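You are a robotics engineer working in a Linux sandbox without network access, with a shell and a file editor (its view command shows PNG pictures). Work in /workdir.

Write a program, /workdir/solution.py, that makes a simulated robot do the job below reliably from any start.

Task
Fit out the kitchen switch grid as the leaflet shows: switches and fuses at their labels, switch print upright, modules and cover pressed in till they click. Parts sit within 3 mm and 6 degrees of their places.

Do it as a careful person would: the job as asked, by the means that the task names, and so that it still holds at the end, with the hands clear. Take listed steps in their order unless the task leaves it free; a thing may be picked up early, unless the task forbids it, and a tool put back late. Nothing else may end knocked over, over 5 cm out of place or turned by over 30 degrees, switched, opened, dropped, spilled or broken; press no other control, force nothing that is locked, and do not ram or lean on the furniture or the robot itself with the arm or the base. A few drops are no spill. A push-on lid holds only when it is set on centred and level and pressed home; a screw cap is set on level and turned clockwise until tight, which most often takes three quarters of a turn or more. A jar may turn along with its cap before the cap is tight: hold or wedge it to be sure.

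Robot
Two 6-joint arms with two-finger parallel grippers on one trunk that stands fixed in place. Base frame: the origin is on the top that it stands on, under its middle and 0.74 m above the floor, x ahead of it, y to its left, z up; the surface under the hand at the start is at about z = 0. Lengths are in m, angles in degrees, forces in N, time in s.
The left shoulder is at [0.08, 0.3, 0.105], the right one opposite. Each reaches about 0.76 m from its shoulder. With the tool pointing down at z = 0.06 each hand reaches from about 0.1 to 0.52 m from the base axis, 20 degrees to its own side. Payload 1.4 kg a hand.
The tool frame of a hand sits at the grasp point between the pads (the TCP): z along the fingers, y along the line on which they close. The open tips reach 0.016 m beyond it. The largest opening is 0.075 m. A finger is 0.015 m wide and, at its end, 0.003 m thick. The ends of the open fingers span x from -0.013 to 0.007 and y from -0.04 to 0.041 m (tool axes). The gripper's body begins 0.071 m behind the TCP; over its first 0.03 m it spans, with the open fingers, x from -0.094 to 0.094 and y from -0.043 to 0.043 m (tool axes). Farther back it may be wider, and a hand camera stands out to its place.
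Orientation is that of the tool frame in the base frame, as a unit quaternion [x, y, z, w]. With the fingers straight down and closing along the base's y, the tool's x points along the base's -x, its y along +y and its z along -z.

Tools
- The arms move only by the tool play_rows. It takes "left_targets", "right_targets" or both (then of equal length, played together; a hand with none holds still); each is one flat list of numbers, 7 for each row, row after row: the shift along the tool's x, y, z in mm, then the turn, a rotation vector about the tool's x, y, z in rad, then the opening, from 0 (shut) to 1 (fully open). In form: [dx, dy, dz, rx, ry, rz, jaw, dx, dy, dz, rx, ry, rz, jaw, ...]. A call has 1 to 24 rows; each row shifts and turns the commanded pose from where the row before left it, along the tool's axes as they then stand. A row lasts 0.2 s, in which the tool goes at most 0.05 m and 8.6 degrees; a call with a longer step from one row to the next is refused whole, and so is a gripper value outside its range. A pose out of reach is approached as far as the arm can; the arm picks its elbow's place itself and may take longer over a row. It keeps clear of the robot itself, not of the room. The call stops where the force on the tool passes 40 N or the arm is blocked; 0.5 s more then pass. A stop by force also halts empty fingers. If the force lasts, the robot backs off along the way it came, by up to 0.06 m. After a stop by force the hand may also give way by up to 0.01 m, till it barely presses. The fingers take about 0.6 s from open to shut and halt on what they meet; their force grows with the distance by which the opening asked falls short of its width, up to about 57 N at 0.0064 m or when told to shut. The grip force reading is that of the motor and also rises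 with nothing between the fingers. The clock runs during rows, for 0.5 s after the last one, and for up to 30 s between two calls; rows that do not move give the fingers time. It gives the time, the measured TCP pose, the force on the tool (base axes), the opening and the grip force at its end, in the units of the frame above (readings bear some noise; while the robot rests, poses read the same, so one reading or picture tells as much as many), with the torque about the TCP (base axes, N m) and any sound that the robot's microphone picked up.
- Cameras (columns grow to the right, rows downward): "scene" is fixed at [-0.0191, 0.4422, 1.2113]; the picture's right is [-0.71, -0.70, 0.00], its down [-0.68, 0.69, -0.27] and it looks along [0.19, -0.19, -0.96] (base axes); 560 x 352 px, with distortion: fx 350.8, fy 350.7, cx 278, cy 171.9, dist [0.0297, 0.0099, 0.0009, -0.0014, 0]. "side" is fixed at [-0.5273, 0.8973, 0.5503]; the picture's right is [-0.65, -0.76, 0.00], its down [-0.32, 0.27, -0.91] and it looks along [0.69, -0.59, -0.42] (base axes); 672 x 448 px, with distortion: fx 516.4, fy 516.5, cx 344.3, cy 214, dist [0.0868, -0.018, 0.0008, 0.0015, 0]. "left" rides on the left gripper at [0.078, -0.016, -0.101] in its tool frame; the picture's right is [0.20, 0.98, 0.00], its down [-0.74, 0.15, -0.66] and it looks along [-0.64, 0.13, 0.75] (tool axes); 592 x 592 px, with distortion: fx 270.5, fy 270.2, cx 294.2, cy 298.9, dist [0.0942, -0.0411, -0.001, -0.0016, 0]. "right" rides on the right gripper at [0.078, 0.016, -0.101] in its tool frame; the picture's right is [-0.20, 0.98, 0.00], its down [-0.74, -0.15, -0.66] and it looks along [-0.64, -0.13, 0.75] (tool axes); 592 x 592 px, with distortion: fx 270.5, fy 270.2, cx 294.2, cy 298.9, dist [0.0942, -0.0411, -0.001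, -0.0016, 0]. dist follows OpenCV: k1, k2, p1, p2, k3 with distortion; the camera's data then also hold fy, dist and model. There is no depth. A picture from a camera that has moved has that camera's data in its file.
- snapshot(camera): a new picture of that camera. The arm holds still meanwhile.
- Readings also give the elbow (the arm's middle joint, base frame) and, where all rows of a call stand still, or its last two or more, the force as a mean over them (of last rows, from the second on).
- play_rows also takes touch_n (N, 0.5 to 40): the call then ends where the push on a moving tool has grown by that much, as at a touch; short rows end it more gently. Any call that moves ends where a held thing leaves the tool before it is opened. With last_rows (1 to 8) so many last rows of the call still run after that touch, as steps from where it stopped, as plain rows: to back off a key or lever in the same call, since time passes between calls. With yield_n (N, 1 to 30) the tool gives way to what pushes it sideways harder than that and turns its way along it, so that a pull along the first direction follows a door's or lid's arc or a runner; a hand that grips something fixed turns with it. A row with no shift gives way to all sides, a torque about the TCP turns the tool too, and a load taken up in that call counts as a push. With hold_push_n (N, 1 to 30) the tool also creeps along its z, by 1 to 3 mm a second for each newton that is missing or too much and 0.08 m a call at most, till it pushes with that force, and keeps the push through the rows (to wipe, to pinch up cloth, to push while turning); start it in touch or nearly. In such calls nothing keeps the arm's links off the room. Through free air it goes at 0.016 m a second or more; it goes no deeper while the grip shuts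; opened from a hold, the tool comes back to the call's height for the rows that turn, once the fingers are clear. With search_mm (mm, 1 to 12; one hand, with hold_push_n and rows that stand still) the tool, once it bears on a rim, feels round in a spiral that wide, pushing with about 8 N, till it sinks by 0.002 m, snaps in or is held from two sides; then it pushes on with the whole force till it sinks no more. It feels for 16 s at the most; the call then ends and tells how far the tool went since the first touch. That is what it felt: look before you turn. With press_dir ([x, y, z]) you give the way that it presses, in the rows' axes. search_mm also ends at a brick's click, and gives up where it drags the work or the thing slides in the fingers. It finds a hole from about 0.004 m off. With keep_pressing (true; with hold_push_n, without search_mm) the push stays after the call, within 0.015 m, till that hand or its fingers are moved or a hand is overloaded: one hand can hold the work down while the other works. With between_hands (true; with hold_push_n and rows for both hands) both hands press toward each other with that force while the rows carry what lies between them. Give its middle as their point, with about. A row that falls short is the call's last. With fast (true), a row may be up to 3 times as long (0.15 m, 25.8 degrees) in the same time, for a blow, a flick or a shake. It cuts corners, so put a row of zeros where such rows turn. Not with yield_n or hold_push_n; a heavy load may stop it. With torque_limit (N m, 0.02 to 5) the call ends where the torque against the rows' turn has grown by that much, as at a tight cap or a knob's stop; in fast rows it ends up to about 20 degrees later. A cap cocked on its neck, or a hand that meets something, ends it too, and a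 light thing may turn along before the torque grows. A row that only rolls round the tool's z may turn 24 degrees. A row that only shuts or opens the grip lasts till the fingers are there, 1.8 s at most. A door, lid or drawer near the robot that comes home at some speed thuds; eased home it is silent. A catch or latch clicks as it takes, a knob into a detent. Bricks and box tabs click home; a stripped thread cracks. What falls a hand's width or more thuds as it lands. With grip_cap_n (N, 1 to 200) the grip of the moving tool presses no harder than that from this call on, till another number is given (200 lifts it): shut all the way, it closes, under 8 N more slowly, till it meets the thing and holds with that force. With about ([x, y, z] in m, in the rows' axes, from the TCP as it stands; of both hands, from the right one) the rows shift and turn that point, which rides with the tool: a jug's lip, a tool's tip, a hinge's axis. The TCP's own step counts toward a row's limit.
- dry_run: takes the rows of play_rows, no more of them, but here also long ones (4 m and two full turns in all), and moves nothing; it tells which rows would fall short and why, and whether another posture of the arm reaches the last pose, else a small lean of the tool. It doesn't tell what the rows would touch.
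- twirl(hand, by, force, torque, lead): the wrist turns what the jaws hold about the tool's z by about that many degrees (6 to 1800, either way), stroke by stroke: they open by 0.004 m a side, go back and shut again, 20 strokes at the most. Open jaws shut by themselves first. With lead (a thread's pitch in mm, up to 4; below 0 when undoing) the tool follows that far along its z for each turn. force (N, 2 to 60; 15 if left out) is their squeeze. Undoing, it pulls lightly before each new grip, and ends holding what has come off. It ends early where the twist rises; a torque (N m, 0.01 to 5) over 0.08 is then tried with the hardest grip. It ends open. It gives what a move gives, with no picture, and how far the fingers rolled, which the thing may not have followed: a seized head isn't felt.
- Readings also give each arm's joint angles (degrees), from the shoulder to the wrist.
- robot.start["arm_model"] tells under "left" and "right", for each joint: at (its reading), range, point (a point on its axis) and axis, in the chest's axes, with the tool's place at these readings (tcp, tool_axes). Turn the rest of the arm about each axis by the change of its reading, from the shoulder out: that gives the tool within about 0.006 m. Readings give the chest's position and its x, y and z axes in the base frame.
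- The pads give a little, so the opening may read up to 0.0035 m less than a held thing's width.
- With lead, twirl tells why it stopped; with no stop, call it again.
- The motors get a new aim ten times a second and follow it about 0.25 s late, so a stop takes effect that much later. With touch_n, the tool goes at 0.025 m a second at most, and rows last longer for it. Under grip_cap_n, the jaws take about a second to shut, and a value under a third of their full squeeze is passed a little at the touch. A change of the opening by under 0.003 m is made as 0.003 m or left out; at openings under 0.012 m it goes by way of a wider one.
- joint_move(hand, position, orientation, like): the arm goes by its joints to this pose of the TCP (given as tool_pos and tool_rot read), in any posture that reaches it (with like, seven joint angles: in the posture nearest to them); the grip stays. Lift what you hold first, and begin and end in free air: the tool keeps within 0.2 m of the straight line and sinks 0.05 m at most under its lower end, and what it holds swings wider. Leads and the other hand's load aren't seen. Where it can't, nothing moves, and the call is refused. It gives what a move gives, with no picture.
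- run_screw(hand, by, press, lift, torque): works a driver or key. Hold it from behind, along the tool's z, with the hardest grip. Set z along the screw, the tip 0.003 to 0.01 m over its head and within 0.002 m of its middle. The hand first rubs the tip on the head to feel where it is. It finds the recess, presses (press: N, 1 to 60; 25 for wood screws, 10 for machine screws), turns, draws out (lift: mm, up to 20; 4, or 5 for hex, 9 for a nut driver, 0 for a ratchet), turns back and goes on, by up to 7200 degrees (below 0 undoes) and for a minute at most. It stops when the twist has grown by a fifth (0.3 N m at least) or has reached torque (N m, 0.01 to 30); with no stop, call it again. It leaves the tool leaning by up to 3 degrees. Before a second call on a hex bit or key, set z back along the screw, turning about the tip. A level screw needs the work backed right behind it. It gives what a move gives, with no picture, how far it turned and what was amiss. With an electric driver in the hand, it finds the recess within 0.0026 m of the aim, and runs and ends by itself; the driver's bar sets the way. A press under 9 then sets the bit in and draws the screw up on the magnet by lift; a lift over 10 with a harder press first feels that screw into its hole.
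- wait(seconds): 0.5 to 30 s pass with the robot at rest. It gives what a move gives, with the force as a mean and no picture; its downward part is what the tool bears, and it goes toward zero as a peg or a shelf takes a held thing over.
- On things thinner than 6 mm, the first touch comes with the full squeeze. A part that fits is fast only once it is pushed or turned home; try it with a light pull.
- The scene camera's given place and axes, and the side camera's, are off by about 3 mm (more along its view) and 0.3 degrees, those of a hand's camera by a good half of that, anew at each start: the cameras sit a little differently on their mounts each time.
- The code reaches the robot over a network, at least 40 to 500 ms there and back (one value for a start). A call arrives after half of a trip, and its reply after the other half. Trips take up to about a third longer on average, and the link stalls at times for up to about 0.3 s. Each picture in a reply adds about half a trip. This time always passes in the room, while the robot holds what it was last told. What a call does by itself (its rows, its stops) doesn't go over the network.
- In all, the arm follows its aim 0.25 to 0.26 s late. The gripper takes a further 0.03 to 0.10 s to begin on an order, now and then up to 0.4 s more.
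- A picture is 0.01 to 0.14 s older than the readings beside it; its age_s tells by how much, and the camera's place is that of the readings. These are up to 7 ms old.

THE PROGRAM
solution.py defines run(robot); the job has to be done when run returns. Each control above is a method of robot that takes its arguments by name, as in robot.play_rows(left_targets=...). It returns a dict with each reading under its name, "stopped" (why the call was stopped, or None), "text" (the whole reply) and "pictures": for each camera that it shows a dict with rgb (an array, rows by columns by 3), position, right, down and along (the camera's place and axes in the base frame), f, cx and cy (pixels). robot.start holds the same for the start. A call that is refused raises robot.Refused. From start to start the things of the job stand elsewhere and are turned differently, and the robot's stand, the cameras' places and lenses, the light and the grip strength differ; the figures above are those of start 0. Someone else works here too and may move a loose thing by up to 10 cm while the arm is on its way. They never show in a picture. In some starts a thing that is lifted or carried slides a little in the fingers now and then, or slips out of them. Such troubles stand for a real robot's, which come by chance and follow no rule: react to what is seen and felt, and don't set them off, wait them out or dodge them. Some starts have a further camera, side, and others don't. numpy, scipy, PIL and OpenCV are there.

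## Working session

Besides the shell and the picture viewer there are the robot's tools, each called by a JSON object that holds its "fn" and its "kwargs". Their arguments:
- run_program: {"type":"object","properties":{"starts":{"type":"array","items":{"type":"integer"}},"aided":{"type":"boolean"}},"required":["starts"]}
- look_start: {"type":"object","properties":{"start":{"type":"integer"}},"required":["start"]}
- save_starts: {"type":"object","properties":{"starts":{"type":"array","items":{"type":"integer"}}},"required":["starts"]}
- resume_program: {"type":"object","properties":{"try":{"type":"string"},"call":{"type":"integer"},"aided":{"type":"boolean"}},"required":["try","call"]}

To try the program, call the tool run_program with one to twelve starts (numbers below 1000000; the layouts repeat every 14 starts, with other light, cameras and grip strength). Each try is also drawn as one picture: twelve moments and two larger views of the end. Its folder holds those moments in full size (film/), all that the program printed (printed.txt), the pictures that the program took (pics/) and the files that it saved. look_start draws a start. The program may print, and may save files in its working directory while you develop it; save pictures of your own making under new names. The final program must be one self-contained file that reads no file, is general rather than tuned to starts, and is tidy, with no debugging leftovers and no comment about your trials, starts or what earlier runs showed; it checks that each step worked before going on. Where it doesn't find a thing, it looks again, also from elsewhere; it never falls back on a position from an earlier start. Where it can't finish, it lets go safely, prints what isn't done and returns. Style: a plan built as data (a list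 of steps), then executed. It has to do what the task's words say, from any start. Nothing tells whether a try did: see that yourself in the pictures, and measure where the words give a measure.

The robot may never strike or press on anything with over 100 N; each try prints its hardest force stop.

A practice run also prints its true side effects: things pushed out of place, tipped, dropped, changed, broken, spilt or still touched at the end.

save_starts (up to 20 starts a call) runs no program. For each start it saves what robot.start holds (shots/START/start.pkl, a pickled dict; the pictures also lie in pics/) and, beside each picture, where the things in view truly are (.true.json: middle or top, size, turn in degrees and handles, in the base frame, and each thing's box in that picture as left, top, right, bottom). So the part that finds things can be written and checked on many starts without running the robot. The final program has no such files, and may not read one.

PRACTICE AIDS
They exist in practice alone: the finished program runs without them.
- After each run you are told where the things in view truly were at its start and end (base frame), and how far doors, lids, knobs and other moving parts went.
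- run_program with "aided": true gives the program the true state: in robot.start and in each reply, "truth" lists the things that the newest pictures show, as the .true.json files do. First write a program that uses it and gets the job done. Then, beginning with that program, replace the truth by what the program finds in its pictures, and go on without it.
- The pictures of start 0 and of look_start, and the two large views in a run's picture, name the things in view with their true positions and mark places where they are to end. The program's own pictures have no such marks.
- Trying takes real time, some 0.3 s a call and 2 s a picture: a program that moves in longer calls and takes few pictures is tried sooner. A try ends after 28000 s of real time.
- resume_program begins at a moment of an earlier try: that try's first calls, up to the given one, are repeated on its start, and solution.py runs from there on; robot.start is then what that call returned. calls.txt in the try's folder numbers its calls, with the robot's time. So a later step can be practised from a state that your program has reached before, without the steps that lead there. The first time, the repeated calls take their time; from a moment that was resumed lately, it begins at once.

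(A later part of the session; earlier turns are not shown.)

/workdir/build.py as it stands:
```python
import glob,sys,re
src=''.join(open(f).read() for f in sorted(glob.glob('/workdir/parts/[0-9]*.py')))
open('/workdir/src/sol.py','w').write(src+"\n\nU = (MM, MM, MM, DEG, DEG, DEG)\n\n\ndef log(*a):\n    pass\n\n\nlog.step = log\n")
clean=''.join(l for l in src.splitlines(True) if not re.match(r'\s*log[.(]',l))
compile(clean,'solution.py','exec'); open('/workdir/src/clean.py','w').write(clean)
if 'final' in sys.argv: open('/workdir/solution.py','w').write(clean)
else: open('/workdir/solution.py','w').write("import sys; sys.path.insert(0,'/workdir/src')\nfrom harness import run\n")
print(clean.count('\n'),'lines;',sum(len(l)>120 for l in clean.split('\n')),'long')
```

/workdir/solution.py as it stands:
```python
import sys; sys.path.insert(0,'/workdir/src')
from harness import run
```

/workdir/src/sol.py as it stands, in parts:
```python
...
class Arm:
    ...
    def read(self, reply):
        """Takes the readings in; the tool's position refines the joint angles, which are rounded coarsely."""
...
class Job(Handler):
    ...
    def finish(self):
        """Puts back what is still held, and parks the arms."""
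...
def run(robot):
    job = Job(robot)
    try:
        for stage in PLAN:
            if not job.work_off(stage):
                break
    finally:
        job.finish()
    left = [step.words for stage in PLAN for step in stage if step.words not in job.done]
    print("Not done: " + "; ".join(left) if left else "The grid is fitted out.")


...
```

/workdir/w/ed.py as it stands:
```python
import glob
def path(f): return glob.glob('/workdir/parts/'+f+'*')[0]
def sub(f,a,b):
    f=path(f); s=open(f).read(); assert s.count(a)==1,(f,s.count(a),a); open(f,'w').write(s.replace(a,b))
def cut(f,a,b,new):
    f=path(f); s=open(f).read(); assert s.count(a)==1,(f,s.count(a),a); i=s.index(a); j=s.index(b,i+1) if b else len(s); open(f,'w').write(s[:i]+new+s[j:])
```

```bash
cd /workdir/w && python - <<'E'
from ed import *
sub('80',"""    finally:
        job.finish()
""","""    except Exception as error:
        print(f"Could not go on: {error}")
    job.finish()
""")
E
cd .. && python build.py final && python -m pyflakes solution.py 2>/dev/null; grep -nE 'log[.(]|open\(|pickle|json|truth|start[0-9]|practice|debug|TODO|imwrite|/workdir' solution.py; echo ---; grep -n '#' solution.py | cut -c1-150; echo ---; tail -16 solution.py; md5sum solution.py
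```

```text
2068 lines; 0 long
409:        log = np.log(rgb + 8)
410:        tones = np.stack([log.mean(-1), log[..., 0] - log[..., 1], log[..., 1] - log[..., 2]], -1)
685:    ink = cv2.morphologyEx(np.log(flat[..., 2] + 25), cv2.MORPH_TOPHAT, np.ones((7, 7))) * seen
---
24:# ---------------------------------------------------------------- geometry
114:# ---------------------------------------------------------------- drawings of the things (mm)
189:PITCH, ROW = 26, 34                  # the grid's slots
190:GRID_TOP = 44                        # over the bench
191:BODY, FLANGE, HEAD = 20, 22.5, 34    # heights on a module
192:STEM, CAP = 20, 29.2                 # heights on a fuse carrier
193:RAILS, TRAY = 16, 17                 # on which frame and cover lie, and in which the carriers stand
284:# Each letter's advance and strokes, in hundredths of the type size.
319:# ---------------------------------------------------------------- seeing
321:# Ranges of log brightness, red over green and green over blue, each relative to the bench's wood.
337:# score: the share of the edges that match; evidence: their amount, less a little for those that do not.
417:            high = high - np.clip(tones[..., :1], 0, 0.3) * np.float32((0, 0, 0.35))    # glare bleaches the wood
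548:# ---------------------------------------------------------------- the things and how to find them
550:# pose: the tool's, in the thing's frame; cost: of fitting the thing so; askew: by how much the jaws must turn it.
554:TIP = 0.016                                          # of the fingers, beyond the TCP
631:# supports: the heights at which its foot stands; face: points on its top; sure: the least score of a sure fit;
632:# sway: the tilt from which it safely drops back onto its foot or end.
743:# ---------------------------------------------------------------- an arm
746:SQUARE = np.array([0, 0, 90, 90, 90, 0]) * DEG    # readings with upper arm upright, forearm level, tool down
747:STIFFNESS = np.array([80, 80, 80, 10, 10, 10.0])  # of the joints, N m a radian
749:PLAY = np.array([0.15, 0, 0, 0, 0.05, 0.04]) * DEG  # of the joints that no weight holds to one side
752:GRIPPER_BALLS = np.array([(0, 0, -6, 23), (-36, 0, -50, 83), (86, 0, -82, 25)]) * MM    # as the robot guards itself
782:        (self.low if self.base[1] > 0 else self.high)[0] = -np.sign(self.base[1]) * 92 * DEG    # short of the column
842:        self.errors = np.zeros(24)    # six each: joints' offsets, their sag a N m, the base's and the tool's pose
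846:        self.outline = FINGERTIPS     # with the corners of what it holds, in the tool's frame
850:        self.barred = []              # readings that the robot would not take
986:# ---------------------------------------------------------------- knowing where things are
988:UNMODELLED = spread(0.5, 0.5, 0.5, 0.2, 0.2, 0.2)    # of the tool's pose, beyond the joints' errors
992:CAMERA_DOUBT = spread(3, 2, 3, 0.1, 0.1, 0.1)        # of its seat on the hand
994:CRUISE = 0.085                                       # what a travelling hand and its load stay above
1101:            if z.min() > CRUISE - MM and (x - z / 2).max() < BENCH[1, 0] - 0.02:    # the leaflet leans at the back
1216:# ---------------------------------------------------------------- finding the loose things
1219:CELL = 0.004                                    # of the map of the bench
1220:WORKING_AREA = 0.57                             # to either side of the grid
1361:        self.upset = False      # whether things may have fallen over
1362:        self.losses = {}        # where each kind of thing has left a hand
1363:        self.leads = defaultdict(list)    # where it was found or put since one was last taken up
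1387:        sharp = cv2.dilate(np.linalg.norm(view.field(None, 1), axis=2), np.ones((5, 5))) > 0.75    # unlike a shadow
1549:# ---------------------------------------------------------------- handling the things
1552:GRASPED = spread(1.5, 0.5, 1.5, 0.6, 0.4, 0.6)  # of a thing just taken, about the fingertips
1553:SLID = spread(4, 0.5, 4, 0.7, 3, 0.7)           # and of one that has moved between them, for each turn tried
1556:GAPE = 0.009                                    # by which the open jaws are wider than the thing
1619:        self.fumbles = []   # poses of the tool in which taking something up or setting it down has failed
1837:# ---------------------------------------------------------------- the job
1839:HOVER = 0.026                                   # of a plate over the grid, with the fingers just clear of the carriers
1840:HOPS = [(0, 0), (1.1, 0), (-1.1, 0), (0, 0.9), (0, -0.9)]   # mm off a slot, try after try
1841:FIRM, LIGHT = 55, 12                            # the most force, in N, for what clicks home and for what does not
1845:Laid = namedtuple("Laid", "arm q clicks")       # the hand that let go of a thing, its readings then, its clicks before
2012:# ---------------------------------------------------------------- the plan, stage by stage as in the leaflet
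---
    [Step("lay the locking frame on", Job.fit_plate, (Thing("locking frame", FRAME, "black"), shift(z=3 * MM)))],
    [Step("press the cover on", Job.fit_plate, (Thing("cover", COVER, "white"), shift(z=7 * MM)))],
]


def run(robot):
    job = Job(robot)
    try:
        for stage in PLAN:
            if not job.work_off(stage):
                break
    except Exception as error:
        print(f"Could not go on: {error}")
    job.finish()
    left = [step.words for stage in PLAN for step in stage if step.words not in job.done]
    print("Not done: " + "; ".join(left) if left else "The grid is fitted out.")
9715c0cea1af7387274c53fb719c034e  solution.py
```

```bash
cd /workdir && md5sum solution.py && wc -l solution.py && python -c "import ast;ast.parse(open('solution.py').read());print('ok')" && cat cfg.json && ls runs 2>/dev/null | tail -5; ls
```

```text
9715c0cea1af7387274c53fb719c034e  solution.py
2068 solution.py
ok
{}
041_start12
041_start2
041_start3
041_start4
041_start8
build.py
cfg.json
parts
pics
runs
shots
solution.py
src
start0
w
```

{"fn": "run_program", "kwargs": {"starts": [142,143,144,145,146,147], "aided": false}}

```text
start 142: the program ran to its end; ended at 1578 s after 974 calls; force stops 0; side effects: none; picture: runs/042_start142/film.png
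truly, at the start (base frame, m): thirteen amp fuse carrier middle [0.196, -0.225, 0.023], turned -176.0 degrees; three amp fuse carrier middle [0.146, -0.17, 0.023], turned -176.0 degrees; three amp fuse carrier middle [0.242, -0.222, 0.023], turned -176.0 degrees; thirteen amp fuse carrier middle [0.238, -0.164, 0.023], turned -176.0 degrees; five amp fuse carrier middle [0.192, -0.167, 0.023], turned -176.0 degrees; thirteen amp fuse carrier middle [0.15, -0.228, 0.023], turned -176.0 degrees; locking frame middle [0.43, 0.517, 0.018], turned -84.0 degrees; oven switch module middle [0.262, 0.456, 0.019], turned -81.0 degrees; hob switch module middle [0.194, 0.386, 0.019], turned -124.0 degrees; hood switch module middle [0.289, 0.55, 0.019], turned -78.0 degrees; microwave switch module middle [0.08, 0.469, 0.019], turned -114.0 degrees; fridge switch module middle [0.152, 0.463, 0.019], turned -105.0 degrees; washer switch module middle [0.418, 0.372, 0.019], turned -77.0 degrees; fuse module middle [0.163, 0.015, 0.017], turned -101.0 degrees; fuse module middle [0.124, -0.056, 0.017], turned -45.0 degrees; fuse module middle [0.197, -0.099, 0.017], turned -99.0 degrees
truly, at the end (base frame, m): thirteen amp fuse carrier middle [0.231, 0.187, 0.053], turned 90.0 degrees; three amp fuse carrier middle [0.231, 0.239, 0.053], turned -89.0 degrees; three amp fuse carrier middle [0.231, 0.213, 0.053], turned -90.0 degrees; thirteen amp fuse carrier middle [0.231, 0.135, 0.053], turned -90.0 degrees; five amp fuse carrier middle [0.231, 0.161, 0.053], turned -90.0 degrees; thirteen amp fuse carrier middle [0.231, 0.265, 0.053], turned 90.0 degrees; locking frame middle [0.265, 0.2, 0.049], turned 90.0 degrees; oven switch module middle [0.299, 0.265, 0.043],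 turned -90.0 degrees; hob switch module middle [0.299, 0.239, 0.043], turned -90.0 degrees; hood switch module middle [0.299, 0.213, 0.043], turned -90.0 degrees; microwave switch module middle [0.299, 0.187, 0.043], turned -90.0 degrees; fridge switch module middle [0.299, 0.161, 0.043], turned -90.0 degrees; washer switch module middle [0.299, 0.135, 0.044], turned -90.0 degrees; fuse module middle [0.231, 0.135, 0.041], turned -90.0 degrees; fuse module middle [0.231, 0.161, 0.041], turned -90.0 degrees; fuse module middle [0.231, 0.187, 0.041], turned -90.0 degrees
The grid is fitted out.

start 143: the program ran to its end; ended at 1667 s after 1000 calls; force stops 0; side effects: none; picture: runs/042_start143/film.png
truly, at the start (base frame, m): thirteen amp fuse carrier middle [0.264, -0.434, 0.023], turned -178.0 degrees; three amp fuse carrier middle [0.216, -0.377, 0.023], turned -178.0 degrees; three amp fuse carrier middle [0.31, -0.433, 0.023], turned -178.0 degrees; thirteen amp fuse carrier middle [0.308, -0.375, 0.023], turned -178.0 degrees; five amp fuse carrier middle [0.262, -0.376, 0.023], turned -178.0 degrees; thirteen amp fuse carrier middle [0.218, -0.435, 0.023], turned -178.0 degrees; locking frame middle [0.419, 0.237, 0.018], turned -103.0 degrees; oven switch module middle [0.262, 0.251, 0.019], turned -80.0 degrees; hob switch module middle [0.12, 0.184, 0.019], turned -132.0 degrees; hood switch module middle [0.285, 0.327, 0.019], turned -103.0 degrees; microwave switch module middle [0.17, 0.3, 0.019], turned -71.0 degrees; fridge switch module middle [0.214, 0.167, 0.019], turned -74.0 degrees; washer switch module middle [0.282, 0.17, 0.019], turned -86.0 degrees; fuse module middle [0.104, -0.061, 0.017], turned -91.0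 degrees; fuse module middle [0.138, -0.162, 0.017], turned -67.0 degrees; fuse module middle [0.178, -0.293, 0.017], turned -114.0 degrees
truly, at the end (base frame, m): thirteen amp fuse carrier middle [0.231, -0.065, 0.053], turned -91.0 degrees; three amp fuse carrier middle [0.231, 0.013, 0.053], turned -90.0 degrees; three amp fuse carrier middle [0.231, 0.039, 0.053], turned -90.0 degrees; thirteen amp fuse carrier middle [0.231, 0.065, 0.053], turned -90.0 degrees; five amp fuse carrier middle [0.231, -0.039, 0.053], turned -90.0 degrees; thirteen amp fuse carrier middle [0.231, -0.013, 0.053], turned -91.0 degrees; locking frame middle [0.265, 0.0, 0.049], turned -90.0 degrees; oven switch module middle [0.299, 0.065, 0.043], turned -90.0 degrees; hob switch module middle [0.299, 0.039, 0.043], turned -90.0 degrees; hood switch module middle [0.299, 0.013, 0.043], turned -90.0 degrees; microwave switch module middle [0.299, -0.013, 0.044], turned -90.0 degrees; fridge switch module middle [0.299, -0.039, 0.043], turned -90.0 degrees; washer switch module middle [0.299, -0.065, 0.043], turned -90.0 degrees; fuse module middle [0.231, -0.039, 0.041], turned -91.0 degrees; fuse module middle [0.231, 0.065, 0.041], turned -90.0 degrees; fuse module middle [0.231, -0.013, 0.041], turned -91.0 degrees
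Could not yet fit the washer's fuse module: the fuse module is not to be seen
The grid is fitted out.

start 144: the program ran to its end; ended at 1649 s after 849 calls; force stops 0; side effects: none; picture: runs/042_start144/film.png
truly, at the start (base frame, m): thirteen amp fuse carrier middle [0.185, -0.646, 0.023], turned -147.0 degrees; three amp fuse carrier middle [0.114, -0.622, 0.023], turned -147.0 degrees; three amp fuse carrier middle [0.223, -0.621, 0.023], turned -147.0 degrees; thirteen amp fuse carrier middle [0.192, -0.572, 0.023], turned -147.0 degrees; five amp fuse carrier middle [0.153, -0.597, 0.023], turned -147.0 degrees; thirteen amp fuse carrier middle [0.146, -0.671, 0.023], turned -147.0 degrees; locking frame middle [0.407, 0.097, 0.018], turned -92.0 degrees; oven switch module middle [0.279, 0.056, 0.019], turned -93.0 degrees; hob switch module middle [0.12, -0.055, 0.019], turned -124.0 degrees; hood switch module middle [0.275, 0.124, 0.019], turned -89.0 degrees; microwave switch module middle [0.194, 0.115, 0.019], turned -74.0 degrees; fridge switch module middle [0.216, 0.0, 0.019], turned -72.0 degrees; washer switch module middle [0.407, -0.089, 0.019], turned -118.0 degrees; fuse module middle [0.143, -0.353, 0.017], turned -79.0 degrees; fuse module middle [0.107, -0.436, 0.017], turned -63.0 degrees; fuse module middle [0.085, -0.496, 0.017], turned -118.0 degrees
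truly, at the end (base frame, m): thirteen amp fuse carrier middle [0.231, -0.265, 0.053], turned 89.0 degrees; three amp fuse carrier middle [0.231, -0.187, 0.053], turned 90.0 degrees; three amp fuse carrier middle [0.231, -0.161, 0.053], turned 90.0 degrees; thirteen amp fuse carrier middle [0.231, -0.135, 0.053], turned 90.0 degrees; five amp fuse carrier middle [0.231, -0.239, 0.053], turned 90.0 degrees; thirteen amp fuse carrier middle [0.231, -0.213, 0.053], turned -90.0 degrees; locking frame middle [0.265, -0.2, 0.049], turned -90.0 degrees; oven switch module middle [0.299, -0.135, 0.043], turned -90.0 degrees; hob switch module middle [0.299, -0.161, 0.043], turned -90.0 degrees; hood switch module middle [0.299, -0.187, 0.043], turned -90.0 degrees; microwave switch module middle [0.299, -0.213, 0.043], turned -90.0 degrees; fridge switch module middle [0.299, -0.239, 0.043], turned -90.0 degrees; washer switch module middle [0.299, -0.265, 0.043], turned -90.0 degrees; fuse module middle [0.231, -0.213, 0.041], turned 90.0 degrees; fuse module middle [0.231, -0.239, 0.041], turned -89.0 degrees; fuse module middle [0.231, -0.265, 0.041], turned -90.0 degrees
Could not yet fit the hob switch: the hob switch is no longer where it was
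The grid is fitted out.

start 145: the program ran to its end; ended at 1065 s after 672 calls; force stops 0; side effects: none; picture: runs/042_start145/film.png
truly, at the start (base frame, m): thirteen amp fuse carrier middle [0.169, -0.147, 0.023], turned 159.0 degrees; three amp fuse carrier middle [0.147, -0.076, 0.023], turned 159.0 degrees; three amp fuse carrier middle [0.212, -0.164, 0.023], turned 159.0 degrees; thirteen amp fuse carrier middle [0.233, -0.11, 0.023], turned 159.0 degrees; five amp fuse carrier middle [0.19, -0.093, 0.023], turned 159.0 degrees; thirteen amp fuse carrier middle [0.126, -0.13, 0.023], turned 159.0 degrees; locking frame middle [0.417, 0.592, 0.018], turned -90.0 degrees; oven switch module middle [0.27, 0.532, 0.019], turned -93.0 degrees; hob switch module middle [0.134, 0.482, 0.019], turned -65.0 degrees; hood switch module middle [0.271, 0.596, 0.019], turned -115.0 degrees; microwave switch module middle [0.181, 0.607, 0.019], turned -108.0 degrees; fridge switch module middle [0.166, 0.548, 0.019], turned -128.0 degrees; washer switch module middle [0.289, 0.47, 0.019], turned -103.0 degrees; fuse module middle [0.156, 0.123, 0.017], turned -97.0 degrees; fuse module middle [0.07, 0.092, 0.017], turned -94.0 degrees; fuse module middle [0.148, 0.001, 0.017], turned -107.0 degrees
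truly, at the end (base frame, m): thirteen amp fuse carrier middle [0.231, 0.287, 0.053], turned 90.0 degrees; three amp fuse carrier middle [0.231, 0.339, 0.053], turned -90.0 degrees; three amp fuse carrier middle [0.231, 0.313, 0.053], turned -90.0 degrees; thirteen amp fuse carrier middle [0.231, 0.235, 0.053], turned 90.0 degrees; five amp fuse carrier middle [0.231, 0.261, 0.053], turned 90.0 degrees; thirteen amp fuse carrier middle [0.231, 0.365, 0.053], turned 91.0 degrees; locking frame middle [0.265, 0.3, 0.049], turned 90.0 degrees; oven switch module middle [0.299, 0.365, 0.043], turned -89.0 degrees; hob switch module middle [0.299, 0.339, 0.043], turned -90.0 degrees; hood switch module middle [0.299, 0.313, 0.043], turned -90.0 degrees; microwave switch module middle [0.299, 0.287, 0.043], turned -90.0 degrees; fridge switch module middle [0.299, 0.261, 0.043], turned -90.0 degrees; washer switch module middle [0.299, 0.235, 0.043], turned -90.0 degrees; fuse module middle [0.231, 0.313, 0.041], turned -89.0 degrees; fuse module middle [0.231, 0.287, 0.041], turned 90.0 degrees; fuse module middle [0.231, 0.235, 0.041], turned -90.0 degrees
The grid is fitted out.

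start 146: the program ran to its end; ended at 1207 s after 847 calls; force stops 0; side effects: none; picture: runs/042_start146/film.png
truly, at the start (base frame, m): thirteen amp fuse carrier middle [0.201, -0.642, 0.023], turned -175.0 degrees; three amp fuse carrier middle [0.15, -0.589, 0.023], turned -175.0 degrees; three amp fuse carrier middle [0.246, -0.638, 0.023], turned -175.0 degrees; thirteen amp fuse carrier middle [0.241, -0.58, 0.023], turned -175.0 degrees; five amp fuse carrier middle [0.195, -0.584, 0.023], turned -175.0 degrees; thirteen amp fuse carrier middle [0.155, -0.646, 0.023], turned -175.0 degrees; locking frame middle [0.425, 0.053, 0.018], turned -87.0 degrees; oven switch module middle [0.302, 0.054, 0.019], turned -92.0 degrees; hob switch module middle [0.123, -0.085, 0.019], turned -114.0 degrees; hood switch module middle [0.258, 0.158, 0.019], turned -79.0 degrees; microwave switch module middle [0.19, 0.096, 0.019], turned -87.0 degrees; fridge switch module middle [0.121, 0.062, 0.019], turned -68.0 degrees; washer switch module middle [0.288, -0.008, 0.019], turned -120.0 degrees; fuse module middle [0.149, -0.356, 0.017], turned -111.0 degrees; fuse module middle [0.138, -0.434, 0.017], turned -96.0 degrees; fuse module middle [0.134, -0.492, 0.017], turned -99.0 degrees
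truly, at the end (base frame, m): thirteen amp fuse carrier middle [0.231, -0.265, 0.053], turned -89.0 degrees; three amp fuse carrier middle [0.231, -0.187, 0.053], turned 90.0 degrees; three amp fuse carrier middle [0.231, -0.161, 0.054], turned -90.0 degrees; thirteen amp fuse carrier middle [0.231, -0.135, 0.053], turned -90.0 degrees; five amp fuse carrier middle [0.231, -0.239, 0.054], turned -90.0 degrees; thirteen amp fuse carrier middle [0.231, -0.213, 0.053], turned -90.0 degrees; locking frame middle [0.265, -0.2, 0.049], turned -90.0 degrees; oven switch module middle [0.299, -0.135, 0.044], turned -90.0 degrees; hob switch module middle [0.299, -0.161, 0.044], turned -90.0 degrees; hood switch module middle [0.299, -0.187, 0.043], turned -90.0 degrees; microwave switch module middle [0.299, -0.213, 0.043], turned -90.0 degrees; fridge switch module middle [0.299, -0.239, 0.043], turned -90.0 degrees; washer switch module middle [0.299, -0.265, 0.043], turned -90.0 degrees; fuse module middle [0.231, -0.135, 0.041], turned 90.0 degrees; fuse module middle [0.231, -0.239, 0.041], turned 90.0 degrees; fuse module middle [0.231, -0.213, 0.041], turned 90.0 degrees
The grid is fitted out.

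start 147: the program ran to its end; ended at 1452 s after 830 calls; force stops 0; side effects: none; picture: runs/042_start147/film.png
truly, at the start (base frame, m): thirteen amp fuse carrier middle [0.218, -0.159, 0.023], turned 176.0 degrees; three amp fuse carrier middle [0.176, -0.098, 0.023], turned 176.0 degrees; three amp fuse carrier middle [0.264, -0.162, 0.023], turned 176.0 degrees; thirteen amp fuse carrier middle [0.267, -0.104, 0.023], turned 176.0 degrees; five amp fuse carrier middle [0.222, -0.101, 0.023], turned 176.0 degrees; thirteen amp fuse carrier middle [0.172, -0.156, 0.023], turned 176.0 degrees; locking frame middle [0.434, 0.518, 0.018], turned -89.0 degrees; oven switch module middle [0.302, 0.555, 0.019], turned -83.0 degrees; hob switch module middle [0.135, 0.487, 0.019], turned -76.0 degrees; hood switch module middle [0.3, 0.653, 0.019], turned -99.0 degrees; microwave switch module middle [0.231, 0.604, 0.019], turned -94.0 degrees; fridge switch module middle [0.217, 0.505, 0.019], turned -78.0 degrees; washer switch module middle [0.296, 0.478, 0.019], turned -111.0 degrees; fuse module middle [0.129, 0.199, 0.017], turned -90.0 degrees; fuse module middle [0.071, 0.082, 0.017], turned -88.0 degrees; fuse module middle [0.16, 0.072, 0.017], turned -128.0 degrees
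truly, at the end (base frame, m): thirteen amp fuse carrier middle [0.231, 0.235, 0.053], turned 90.0 degrees; three amp fuse carrier middle [0.231, 0.313, 0.053], turned -90.0 degrees; three amp fuse carrier middle [0.231, 0.339, 0.053], turned 90.0 degrees; thirteen amp fuse carrier middle [0.231, 0.365, 0.053], turned -90.0 degrees; five amp fuse carrier middle [0.231, 0.261, 0.053], turned -89.0 degrees; thirteen amp fuse carrier middle [0.231, 0.287, 0.053], turned 90.0 degrees; locking frame middle [0.266, 0.299, 0.049], turned 90.0 degrees; oven switch module middle [0.299, 0.365, 0.043], turned -90.0 degrees; hob switch module middle [0.299, 0.339, 0.043], turned -90.0 degrees; hood switch module middle [0.299, 0.313, 0.043], turned -90.0 degrees; microwave switch module middle [0.299, 0.287, 0.043], turned -90.0 degrees; fridge switch module middle [0.299, 0.261, 0.043], turned -90.0 degrees; washer switch module middle [0.299, 0.235, 0.043], turned -90.0 degrees; fuse module middle [0.231, 0.365, 0.041], turned 90.0 degrees; fuse module middle [0.231, 0.339, 0.041], turned -90.0 degrees; fuse module middle [0.231, 0.235, 0.041], turned -90.0 degrees
The grid is fitted out.
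```

```bash
cd /workdir && cat w/ends.py && python w/ends.py 042; for s in 142 143 144 145 146 147; do echo == $s; cat runs/042_start$s/printed.txt; done; ls runs/042_start142
```

```text
import sys,glob,cv2,numpy as np
ims=[]
for run in sys.argv[1:]:
  for d in sorted(glob.glob(f'/workdir/runs/{int(run):03d}_start*')):
    f=sorted([f for f in glob.glob(d+'/pics/*.png') if 'scene' not in f and '/000_' not in f],key=lambda f:int(f.split('/')[-1].split('_')[0]))[-1]
    im=cv2.imread(f)[::-1,::-1]; im=cv2.resize(im[150:592,75:517],(440,440),interpolation=cv2.INTER_AREA).copy()
    cv2.putText(im,d.split('/')[-1],(3,16),0,.6,(0,255,255),1); ims.append(im)
ims+=[ims[0]*0]*(-len(ims)%3)
cv2.imwrite('/workdir/w/a.png',np.vstack([np.hstack(ims[k:k+3]) for k in range(0,len(ims),3)]))
== 142
The grid is fitted out.
== 143
Could not yet fit the washer's fuse module: the fuse module is not to be seen
The grid is fitted out.
== 144
Could not yet fit the hob switch: the hob switch is no longer where it was
The grid is fitted out.
== 145
The grid is fitted out.
== 146
The grid is fitted out.
== 147
The grid is fitted out.
calls.txt
film
film.png
pics
printed.txt
solution.py
```

View /workdir/w/a.png

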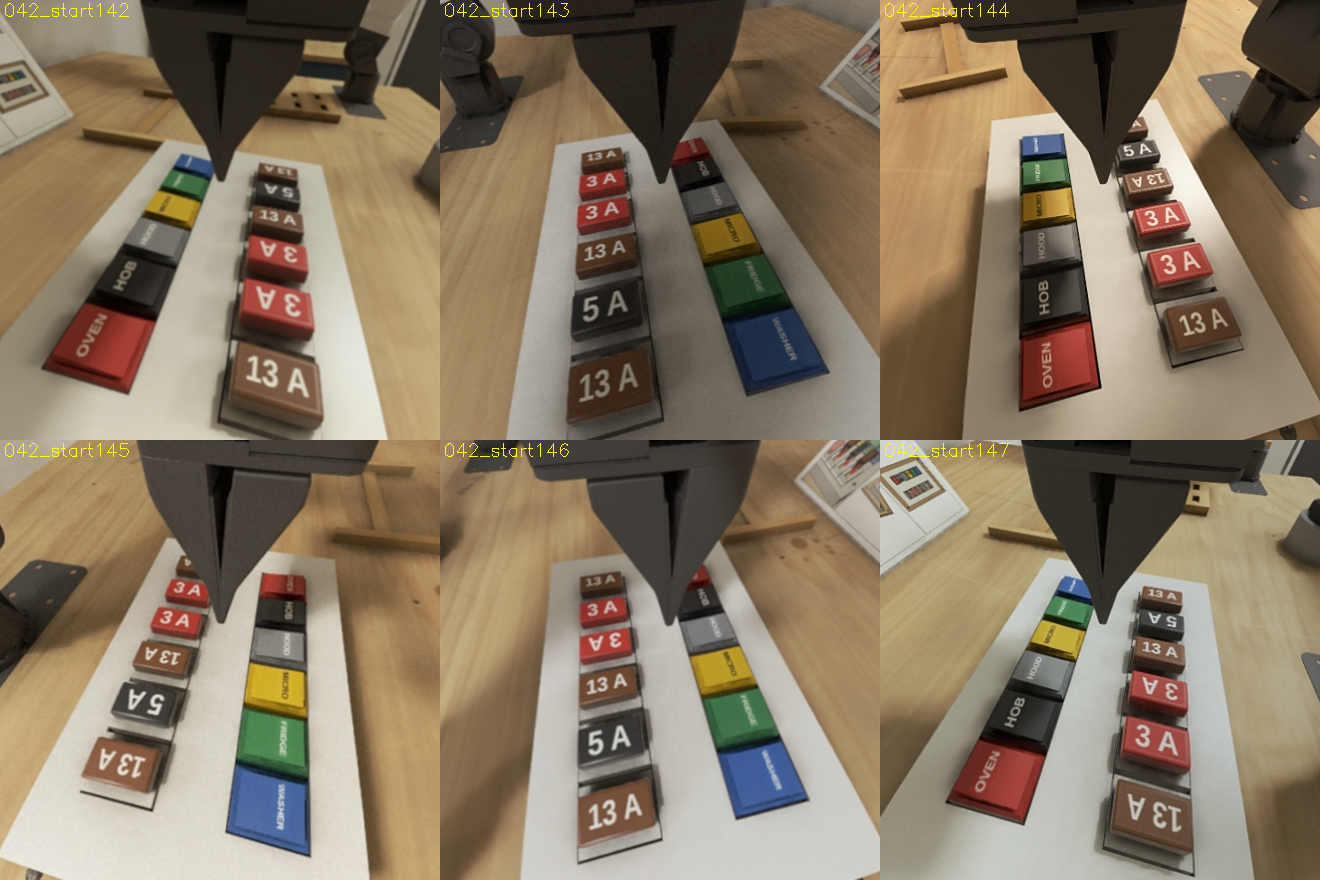

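```bash
cd /workdir && tail -n 25 runs/042_start142/calls.txt | cut -c1-220; for s in 142 143 144 145 146 147; do echo == $s $(grep -ci click runs/042_start$s/calls.txt) $(grep -ci thud runs/042_start$s/calls.txt); done
```

```text
950 1543.7 s play_rows
951 1544.6 s play_rows
952 1545.5 s play_rows
953 1546.4 s play_rows
954 1546.6 s snapshot
955 1548.3 s play_rows
956 1549.2 s play_rows
957 1549.4 s snapshot
958 1551.2 s play_rows
959 1552.7 s play_rows
960 1552.9 s snapshot
961 1555.1 s play_rows
962 1556.8 s play_rows
963 1557.7 s joint_move
964 1558.6 s play_rows
965 1560.5 s play_rows
966 1562.6 s play_rows
967 1564.1 s play_rows
968 1565.7 s play_rows
969 1567.2 s play_rows
970 1568.7 s play_rows
971 1570.3 s play_rows
972 1570.5 s snapshot
973 1576.9 s play_rows
974 1578.0 s play_rows
== 142 0 0
== 143 0 0
== 144 0 0
== 145 0 0
== 146 0 0
== 147 0 0
```

{"fn": "run_program", "kwargs": {"starts": [148,149,150,151,152,153], "aided": false}}

```text
start 148: the program ran to its end; ended at 1212 s after 739 calls; force stops 0; side effects: none; picture: runs/043_start148/film.png
truly, at the start (base frame, m): thirteen amp fuse carrier middle [0.242, -0.665, 0.023], turned -178.0 degrees; three amp fuse carrier middle [0.194, -0.609, 0.023], turned -178.0 degrees; three amp fuse carrier middle [0.288, -0.663, 0.023], turned -178.0 degrees; thirteen amp fuse carrier middle [0.286, -0.605, 0.023], turned -178.0 degrees; five amp fuse carrier middle [0.24, -0.607, 0.023], turned -178.0 degrees; thirteen amp fuse carrier middle [0.196, -0.667, 0.023], turned -178.0 degrees; locking frame middle [0.486, 0.081, 0.018], turned -77.0 degrees; oven switch module middle [0.305, 0.044, 0.019], turned -72.0 degrees; hob switch module middle [0.161, -0.044, 0.019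], turned -65.0 degrees; hood switch module middle [0.273, 0.131, 0.019], turned -100.0 degrees; microwave switch module middle [0.092, -0.024, 0.019], turned -40.0 degrees; fridge switch module middle [0.147, 0.047, 0.019], turned -85.0 degrees; washer switch module middle [0.295, -0.021, 0.019], turned -78.0 degrees; fuse module middle [0.144, -0.388, 0.017], turned -74.0 degrees; fuse module middle [0.124, -0.461, 0.017], turned -86.0 degrees; fuse module middle [0.185, -0.537, 0.017], turned -98.0 degrees
truly, at the end (base frame, m): thirteen amp fuse carrier middle [0.231, -0.265, 0.053], turned 90.0 degrees; three amp fuse carrier middle [0.231, -0.187, 0.053], turned -90.0 degrees; three amp fuse carrier middle [0.231, -0.161, 0.053], turned -90.0 degrees; thirteen amp fuse carrier middle [0.231, -0.135, 0.053], turned -91.0 degrees; five amp fuse carrier middle [0.231, -0.239, 0.053], turned -91.0 degrees; thirteen amp fuse carrier middle [0.231, -0.213, 0.053], turned -90.0 degrees; locking frame middle [0.266, -0.2, 0.049], turned 90.0 degrees; oven switch module middle [0.299, -0.135, 0.043], turned -90.0 degrees; hob switch module middle [0.299, -0.161, 0.044], turned -90.0 degrees; hood switch module middle [0.299, -0.187, 0.044], turned -90.0 degrees; microwave switch module middle [0.299, -0.213, 0.043], turned -90.0 degrees; fridge switch module middle [0.299, -0.239, 0.044], turned -91.0 degrees; washer switch module middle [0.299, -0.265, 0.043], turned -90.0 degrees; fuse module middle [0.231, -0.161, 0.041], turned 90.0 degrees; fuse module middle [0.231, -0.187, 0.041], turned 90.0 degrees; fuse module middle [0.231, -0.239, 0.041], turned 90.0 degrees
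The grid is fitted out.

start 149: the program ran to its end; ended at 1496 s after 834 calls; force stops 0; side effects: none; picture: runs/043_start149/film.png
truly, at the start (base frame, m): thirteen amp fuse carrier middle [0.244, -0.275, 0.023], turned 175.0 degrees; three amp fuse carrier middle [0.203, -0.213, 0.023], turned 175.0 degrees; three amp fuse carrier middle [0.289, -0.279, 0.023], turned 175.0 degrees; thirteen amp fuse carrier middle [0.295, -0.222, 0.023], turned 175.0 degrees; five amp fuse carrier middle [0.249, -0.217, 0.023], turned 175.0 degrees; thirteen amp fuse carrier middle [0.198, -0.271, 0.023], turned 175.0 degrees; locking frame middle [0.427, 0.422, 0.018], turned -83.0 degrees; oven switch module middle [0.292, 0.45, 0.019], turned -87.0 degrees; hob switch module middle [0.213, 0.384, 0.019], turned -67.0 degrees; hood switch module middle [0.28, 0.523, 0.019], turned -102.0 degrees; microwave switch module middle [0.159, 0.53, 0.019], turned -92.0 degrees; fridge switch module middle [0.143, 0.419, 0.019], turned -86.0 degrees; washer switch module middle [0.281, 0.365, 0.019], turned -70.0 degrees; fuse module middle [0.128, 0.115, 0.017], turned -99.0 degrees; fuse module middle [0.148, 0.009, 0.017], turned -58.0 degrees; fuse module middle [0.201, -0.111, 0.017], turned -101.0 degrees
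truly, at the end (base frame, m): thirteen amp fuse carrier middle [0.231, 0.135, 0.053], turned 90.0 degrees; three amp fuse carrier middle [0.231, 0.213, 0.053], turned -90.0 degrees; three amp fuse carrier middle [0.231, 0.239, 0.053], turned 90.0 degrees; thirteen amp fuse carrier middle [0.231, 0.265, 0.053], turned 90.0 degrees; five amp fuse carrier middle [0.231, 0.161, 0.053], turned -90.0 degrees; thirteen amp fuse carrier middle [0.231, 0.187, 0.053], turned 90.0 degrees; locking frame middle [0.265, 0.2, 0.049], turned -90.0 degrees; oven switch module middle [0.299, 0.265, 0.043], turned -90.0 degrees; hob switch module middle [0.299, 0.239, 0.044], turned -90.0 degrees; hood switch module middle [0.299, 0.213, 0.043], turned -90.0 degrees; microwave switch module middle [0.299, 0.187, 0.044], turned -90.0 degrees; fridge switch module middle [0.299, 0.161, 0.043], turned -90.0 degrees; washer switch module middle [0.299, 0.135, 0.044], turned -90.0 degrees; fuse module middle [0.231, 0.135, 0.041], turned -90.0 degrees; fuse module middle [0.231, 0.161, 0.041], turned -90.0 degrees; fuse module middle [0.231, 0.213, 0.041], turned -90.0 degrees
Could not yet fit the washer switch: the jaws did not close on the washer switch
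The grid is fitted out.

start 150: the program ran to its end; ended at 1354 s after 719 calls; force stops 0; side effects: none; picture: runs/043_start150/film.png
truly, at the start (base frame, m): thirteen amp fuse carrier middle [0.157, -0.147, 0.023], turned -161.0 degrees; three amp fuse carrier middle [0.095, -0.106, 0.023], turned -161.0 degrees; three amp fuse carrier middle [0.2, -0.132, 0.023], turned -161.0 degrees; thirteen amp fuse carrier middle [0.182, -0.077, 0.023], turned -161.0 degrees; five amp fuse carrier middle [0.138, -0.092, 0.023], turned -161.0 degrees; thirteen amp fuse carrier middle [0.113, -0.161, 0.023], turned -161.0 degrees; locking frame middle [0.428, 0.62, 0.018], turned -86.0 degrees; oven switch module middle [0.302, 0.539, 0.019], turned -74.0 degrees; hob switch module middle [0.114, 0.487, 0.019], turned -128.0 degrees; hood switch module middle [0.306, 0.656, 0.019], turned -100.0 degrees; microwave switch module middle [0.1, 0.57, 0.019], turned -114.0 degrees; fridge switch module middle [0.18, 0.543, 0.019], turned -75.0 degrees; washer switch module middle [0.399, 0.442, 0.019], turned -121.0 degrees; fuse module middle [0.197, 0.123, 0.017], turned -113.0 degrees; fuse module middle [0.114, 0.134, 0.017], turned -77.0 degrees; fuse module middle [0.093, 0.068, 0.017], turned -61.0 degrees
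truly, at the end (base frame, m): thirteen amp fuse carrier middle [0.231, 0.235, 0.053], turned -90.0 degrees; three amp fuse carrier middle [0.231, 0.313, 0.054], turned 91.0 degrees; three amp fuse carrier middle [0.231, 0.339, 0.053], turned -90.0 degrees; thirteen amp fuse carrier middle [0.231, 0.365, 0.053], turned -90.0 degrees; five amp fuse carrier middle [0.231, 0.261, 0.053], turned -90.0 degrees; thirteen amp fuse carrier middle [0.231, 0.287, 0.053], turned 90.0 degrees; locking frame middle [0.265, 0.3, 0.049], turned 90.0 degrees; oven switch module middle [0.299, 0.365, 0.043], turned -90.0 degrees; hob switch module middle [0.299, 0.339, 0.043], turned -90.0 degrees; hood switch module middle [0.299, 0.313, 0.043], turned -90.0 degrees; microwave switch module middle [0.299, 0.287, 0.043], turned -90.0 degrees; fridge switch module middle [0.299, 0.261, 0.043], turned -90.0 degrees; washer switch module middle [0.299, 0.235, 0.043], turned -90.0 degrees; fuse module middle [0.231, 0.261, 0.041], turned 89.0 degrees; fuse module middle [0.231, 0.235, 0.041], turned 90.0 degrees; fuse module middle [0.231, 0.365, 0.041], turned 90.0 degrees
The grid is fitted out.

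start 151: the program ran to its end; ended at 1742 s after 959 calls; force stops 0; side effects: none; picture: runs/043_start151/film.png
truly, at the start (base frame, m): thirteen amp fuse carrier middle [0.172, -0.169, 0.023], turned -177.0 degrees; three amp fuse carrier middle [0.123, -0.114, 0.023], turned -177.0 degrees; three amp fuse carrier middle [0.218, -0.167, 0.023], turned -177.0 degrees; thirteen amp fuse carrier middle [0.215, -0.109, 0.023], turned -177.0 degrees; five amp fuse carrier middle [0.169, -0.112, 0.023], turned -177.0 degrees; thirteen amp fuse carrier middle [0.127, -0.172, 0.023], turned -177.0 degrees; locking frame middle [0.419, 0.557, 0.018], turned -78.0 degrees; oven switch module middle [0.288, 0.545, 0.019], turned -89.0 degrees; hob switch module middle [0.12, 0.46, 0.019], turned -75.0 degrees; hood switch module middle [0.263, 0.65, 0.019], turned -89.0 degrees; microwave switch module middle [0.074, 0.525, 0.019], turned -116.0 degrees; fridge switch module middle [0.209, 0.477, 0.019], turned -63.0 degrees; washer switch module middle [0.282, 0.466, 0.019], turned -88.0 degrees; fuse module middle [0.089, 0.136, 0.017], turned -115.0 degrees; fuse module middle [0.125, 0.039, 0.017], turned -76.0 degrees; fuse module middle [0.188, -0.044, 0.017], turned -93.0 degrees
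truly, at the end (base frame, m): thirteen amp fuse carrier middle [0.231, 0.235, 0.053], turned 90.0 degrees; three amp fuse carrier middle [0.231, 0.313, 0.053], turned -90.0 degrees; three amp fuse carrier middle [0.231, 0.339, 0.053], turned 90.0 degrees; thirteen amp fuse carrier middle [0.231, 0.365, 0.053], turned -90.0 degrees; five amp fuse carrier middle [0.231, 0.261, 0.053], turned -89.0 degrees; thirteen amp fuse carrier middle [0.231, 0.287, 0.053], turned 90.0 degrees; locking frame middle [0.265, 0.3, 0.049], turned 90.0 degrees; oven switch module middle [0.299, 0.365, 0.043], turned -90.0 degrees; hob switch module middle [0.299, 0.339, 0.044], turned -90.0 degrees; hood switch module middle [0.299, 0.313, 0.043], turned -90.0 degrees; microwave switch module middle [0.299, 0.287, 0.043], turned -90.0 degrees; fridge switch module middle [0.299, 0.261, 0.043], turned -90.0 degrees; washer switch module middle [0.299, 0.235, 0.043], turned -90.0 degrees; fuse module middle [0.231, 0.313, 0.041], turned 90.0 degrees; fuse module middle [0.231, 0.235, 0.041], turned 90.0 degrees; fuse module middle [0.231, 0.261, 0.041], turned 90.0 degrees
Could not yet fit the oven switch: the oven switch is no longer where it was
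The grid is fitted out.

start 152: the program ran to its end; ended at 1364 s after 823 calls; force stops 0; side effects: none; picture: runs/043_start152/film.png
truly, at the start (base frame, m): thirteen amp fuse carrier middle [0.232, -0.156, 0.023], turned 176.0 degrees; three amp fuse carrier middle [0.19, -0.095, 0.023], turned 176.0 degrees; three amp fuse carrier middle [0.277, -0.16, 0.023], turned 176.0 degrees; thirteen amp fuse carrier middle [0.282, -0.102, 0.023], turned 176.0 degrees; five amp fuse carrier middle [0.236, -0.098, 0.023], turned 176.0 degrees; thirteen amp fuse carrier middle [0.186, -0.152, 0.023], turned 176.0 degrees; locking frame middle [0.476, 0.59, 0.018], turned -56.0 degrees; oven switch module middle [0.272, 0.554, 0.019], turned -59.0 degrees; hob switch module middle [0.172, 0.485, 0.019], turned -96.0 degrees; hood switch module middle [0.272, 0.631, 0.019], turned -84.0 degrees; microwave switch module middle [0.123, 0.54, 0.019], turned -97.0 degrees; fridge switch module middle [0.097, 0.434, 0.019], turned -114.0 degrees; washer switch module middle [0.246, 0.493, 0.019], turned -73.0 degrees; fuse module middle [0.127, 0.178, 0.017], turned -92.0 degrees; fuse module middle [0.138, 0.11, 0.017], turned -55.0 degrees; fuse module middle [0.124, 0.044, 0.017], turned -87.0 degrees
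truly, at the end (base frame, m): thirteen amp fuse carrier middle [0.231, 0.235, 0.053], turned 90.0 degrees; three amp fuse carrier middle [0.231, 0.313, 0.053], turned 90.0 degrees; three amp fuse carrier middle [0.231, 0.339, 0.053], turned 90.0 degrees; thirteen amp fuse carrier middle [0.231, 0.365, 0.053], turned -90.0 degrees; five amp fuse carrier middle [0.231, 0.261, 0.053], turned 90.0 degrees; thirteen amp fuse carrier middle [0.231, 0.287, 0.053], turned 90.0 degrees; locking frame middle [0.265, 0.3, 0.049], turned -90.0 degrees; oven switch module middle [0.299, 0.365, 0.044], turned -90.0 degrees; hob switch module middle [0.299, 0.339, 0.043], turned -90.0 degrees; hood switch module middle [0.299, 0.313, 0.043], turned -90.0 degrees; microwave switch module middle [0.299, 0.287, 0.043], turned -90.0 degrees; fridge switch module middle [0.299, 0.261, 0.043], turned -90.0 degrees; washer switch module middle [0.299, 0.235, 0.044], turned -90.0 degrees; fuse module middle [0.231, 0.261, 0.041], turned 90.0 degrees; fuse module middle [0.231, 0.287, 0.041], turned 90.0 degrees; fuse module middle [0.231, 0.313, 0.041], turned -90.0 degrees
Could not yet lay the locking frame on: the locking frame has slid in the fingers
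The grid is fitted out.

start 153: the program ran to its end; ended at 1170 s after 748 calls; force stops 0; side effects: none; picture: runs/043_start153/film.png
truly, at the start (base frame, m): thirteen amp fuse carrier middle [0.239, -0.152, 0.023], turned 176.0 degrees; three amp fuse carrier middle [0.197, -0.09, 0.023], turned 176.0 degrees; three amp fuse carrier middle [0.285, -0.155, 0.023], turned 176.0 degrees; thirteen amp fuse carrier middle [0.289, -0.097, 0.023], turned 176.0 degrees; five amp fuse carrier middle [0.243, -0.094, 0.023], turned 176.0 degrees; thirteen amp fuse carrier middle [0.193, -0.148, 0.023], turned 176.0 degrees; locking frame middle [0.434, 0.559, 0.018], turned -86.0 degrees; oven switch module middle [0.309, 0.548, 0.019], turned -69.0 degrees; hob switch module middle [0.108, 0.449, 0.019], turned -62.0 degrees; hood switch module middle [0.305, 0.644, 0.019], turned -81.0 degrees; microwave switch module middle [0.083, 0.499, 0.019], turned -88.0 degrees; fridge switch module middle [0.143, 0.573, 0.019], turned -57.0 degrees; washer switch module middle [0.23, 0.49, 0.019], turned -78.0 degrees; fuse module middle [0.11, 0.124, 0.017], turned -130.0 degrees; fuse module middle [0.153, 0.046, 0.017], turned -113.0 degrees; fuse module middle [0.196, -0.024, 0.017], turned -71.0 degrees
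truly, at the end (base frame, m): thirteen amp fuse carrier middle [0.231, 0.235, 0.053], turned 90.0 degrees; three amp fuse carrier middle [0.231, 0.313, 0.053], turned -90.0 degrees; three amp fuse carrier middle [0.231, 0.339, 0.053], turned 90.0 degrees; thirteen amp fuse carrier middle [0.231, 0.365, 0.053], turned -90.0 degrees; five amp fuse carrier middle [0.231, 0.261, 0.053], turned 89.0 degrees; thirteen amp fuse carrier middle [0.231, 0.287, 0.053], turned -90.0 degrees; locking frame middle [0.265, 0.3, 0.049], turned 90.0 degrees; oven switch module middle [0.299, 0.365, 0.043], turned -90.0 degrees; hob switch module middle [0.299, 0.339, 0.043], turned -90.0 degrees; hood switch module middle [0.299, 0.313, 0.043], turned -90.0 degrees; microwave switch module middle [0.299, 0.287, 0.043], turned -90.0 degrees; fridge switch module middle [0.299, 0.261, 0.044], turned -90.0 degrees; washer switch module middle [0.299, 0.235, 0.043], turned -91.0 degrees; fuse module middle [0.231, 0.235, 0.041], turned -90.0 degrees; fuse module middle [0.231, 0.287, 0.041], turned 90.0 degrees; fuse module middle [0.231, 0.313, 0.041], turned 89.0 degrees
The grid is fitted out.
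```

```bash
cd /workdir && python w/ends.py 043; for s in 148 149 150 151 152 153; do echo == $s; cat runs/043_start$s/printed.txt; done; md5sum solution.py runs/04[23]_start*/solution.py | awk '{print $1}' | sort | uniq -c; grep -n -i "click" solution.py | head -50
```

```text
== 148
The grid is fitted out.
== 149
Could not yet fit the washer switch: the jaws did not close on the washer switch
The grid is fitted out.
== 150
The grid is fitted out.
== 151
Could not yet fit the oven switch: the oven switch is no longer where it was
The grid is fitted out.
== 152
Could not yet lay the locking frame on: the locking frame has slid in the fingers
The grid is fitted out.
== 153
The grid is fitted out.
     13 9715c0cea1af7387274c53fb719c034e
844:        self.jaw, self.clicks = 1.0, 0
923:            self.clicks += any(sound in str(reply.get("heard")) for sound in ("snap", "click"))
1841:FIRM, LIGHT = 55, 12                            # the most force, in N, for what clicks home and for what does not
1845:Laid = namedtuple("Laid", "arm q clicks")       # the hand that let go of a thing, its readings then, its clicks before
1854:        """Presses harder and harder until something clicks, and eases off."""
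1855:        force, clicks = 0, arm.clicks
1857:            while arm.clicks == clicks and force < most:
1886:        """Pushes the load into its slot: a module till it clicks, a carrier till it is down."""
1891:            W, clicks = self.align(seat @ shift(x * MM, y * MM), depth + 0.003, 0.6 * MM), arm.clicks
1895:                    if arm.clicks == clicks:
1897:            if load.lost() or (arm.clicks > clicks if snaps else (inv(W) @ load.where())[2, 3] < 0.004):
1898:                return self.release(GAPE, clicks)
1902:    def release(self, wider, clicks):
1904:        self.laid = Laid(arm, arm.q, clicks)
1939:    def clicked(self):
1940:        return self.laid.arm.clicks > self.laid.clicks
1946:        """A module is home when it has clicked, a carrier when it is seen to be down."""
1951:            if self.clicked():
1961:        presses it: the frame till it lies flat, the cover till it clicks."""
1968:            self.release(0.006, arm.clicks)
1973:            if self.clicked() if form is COVER else pressed and not hangs:
```

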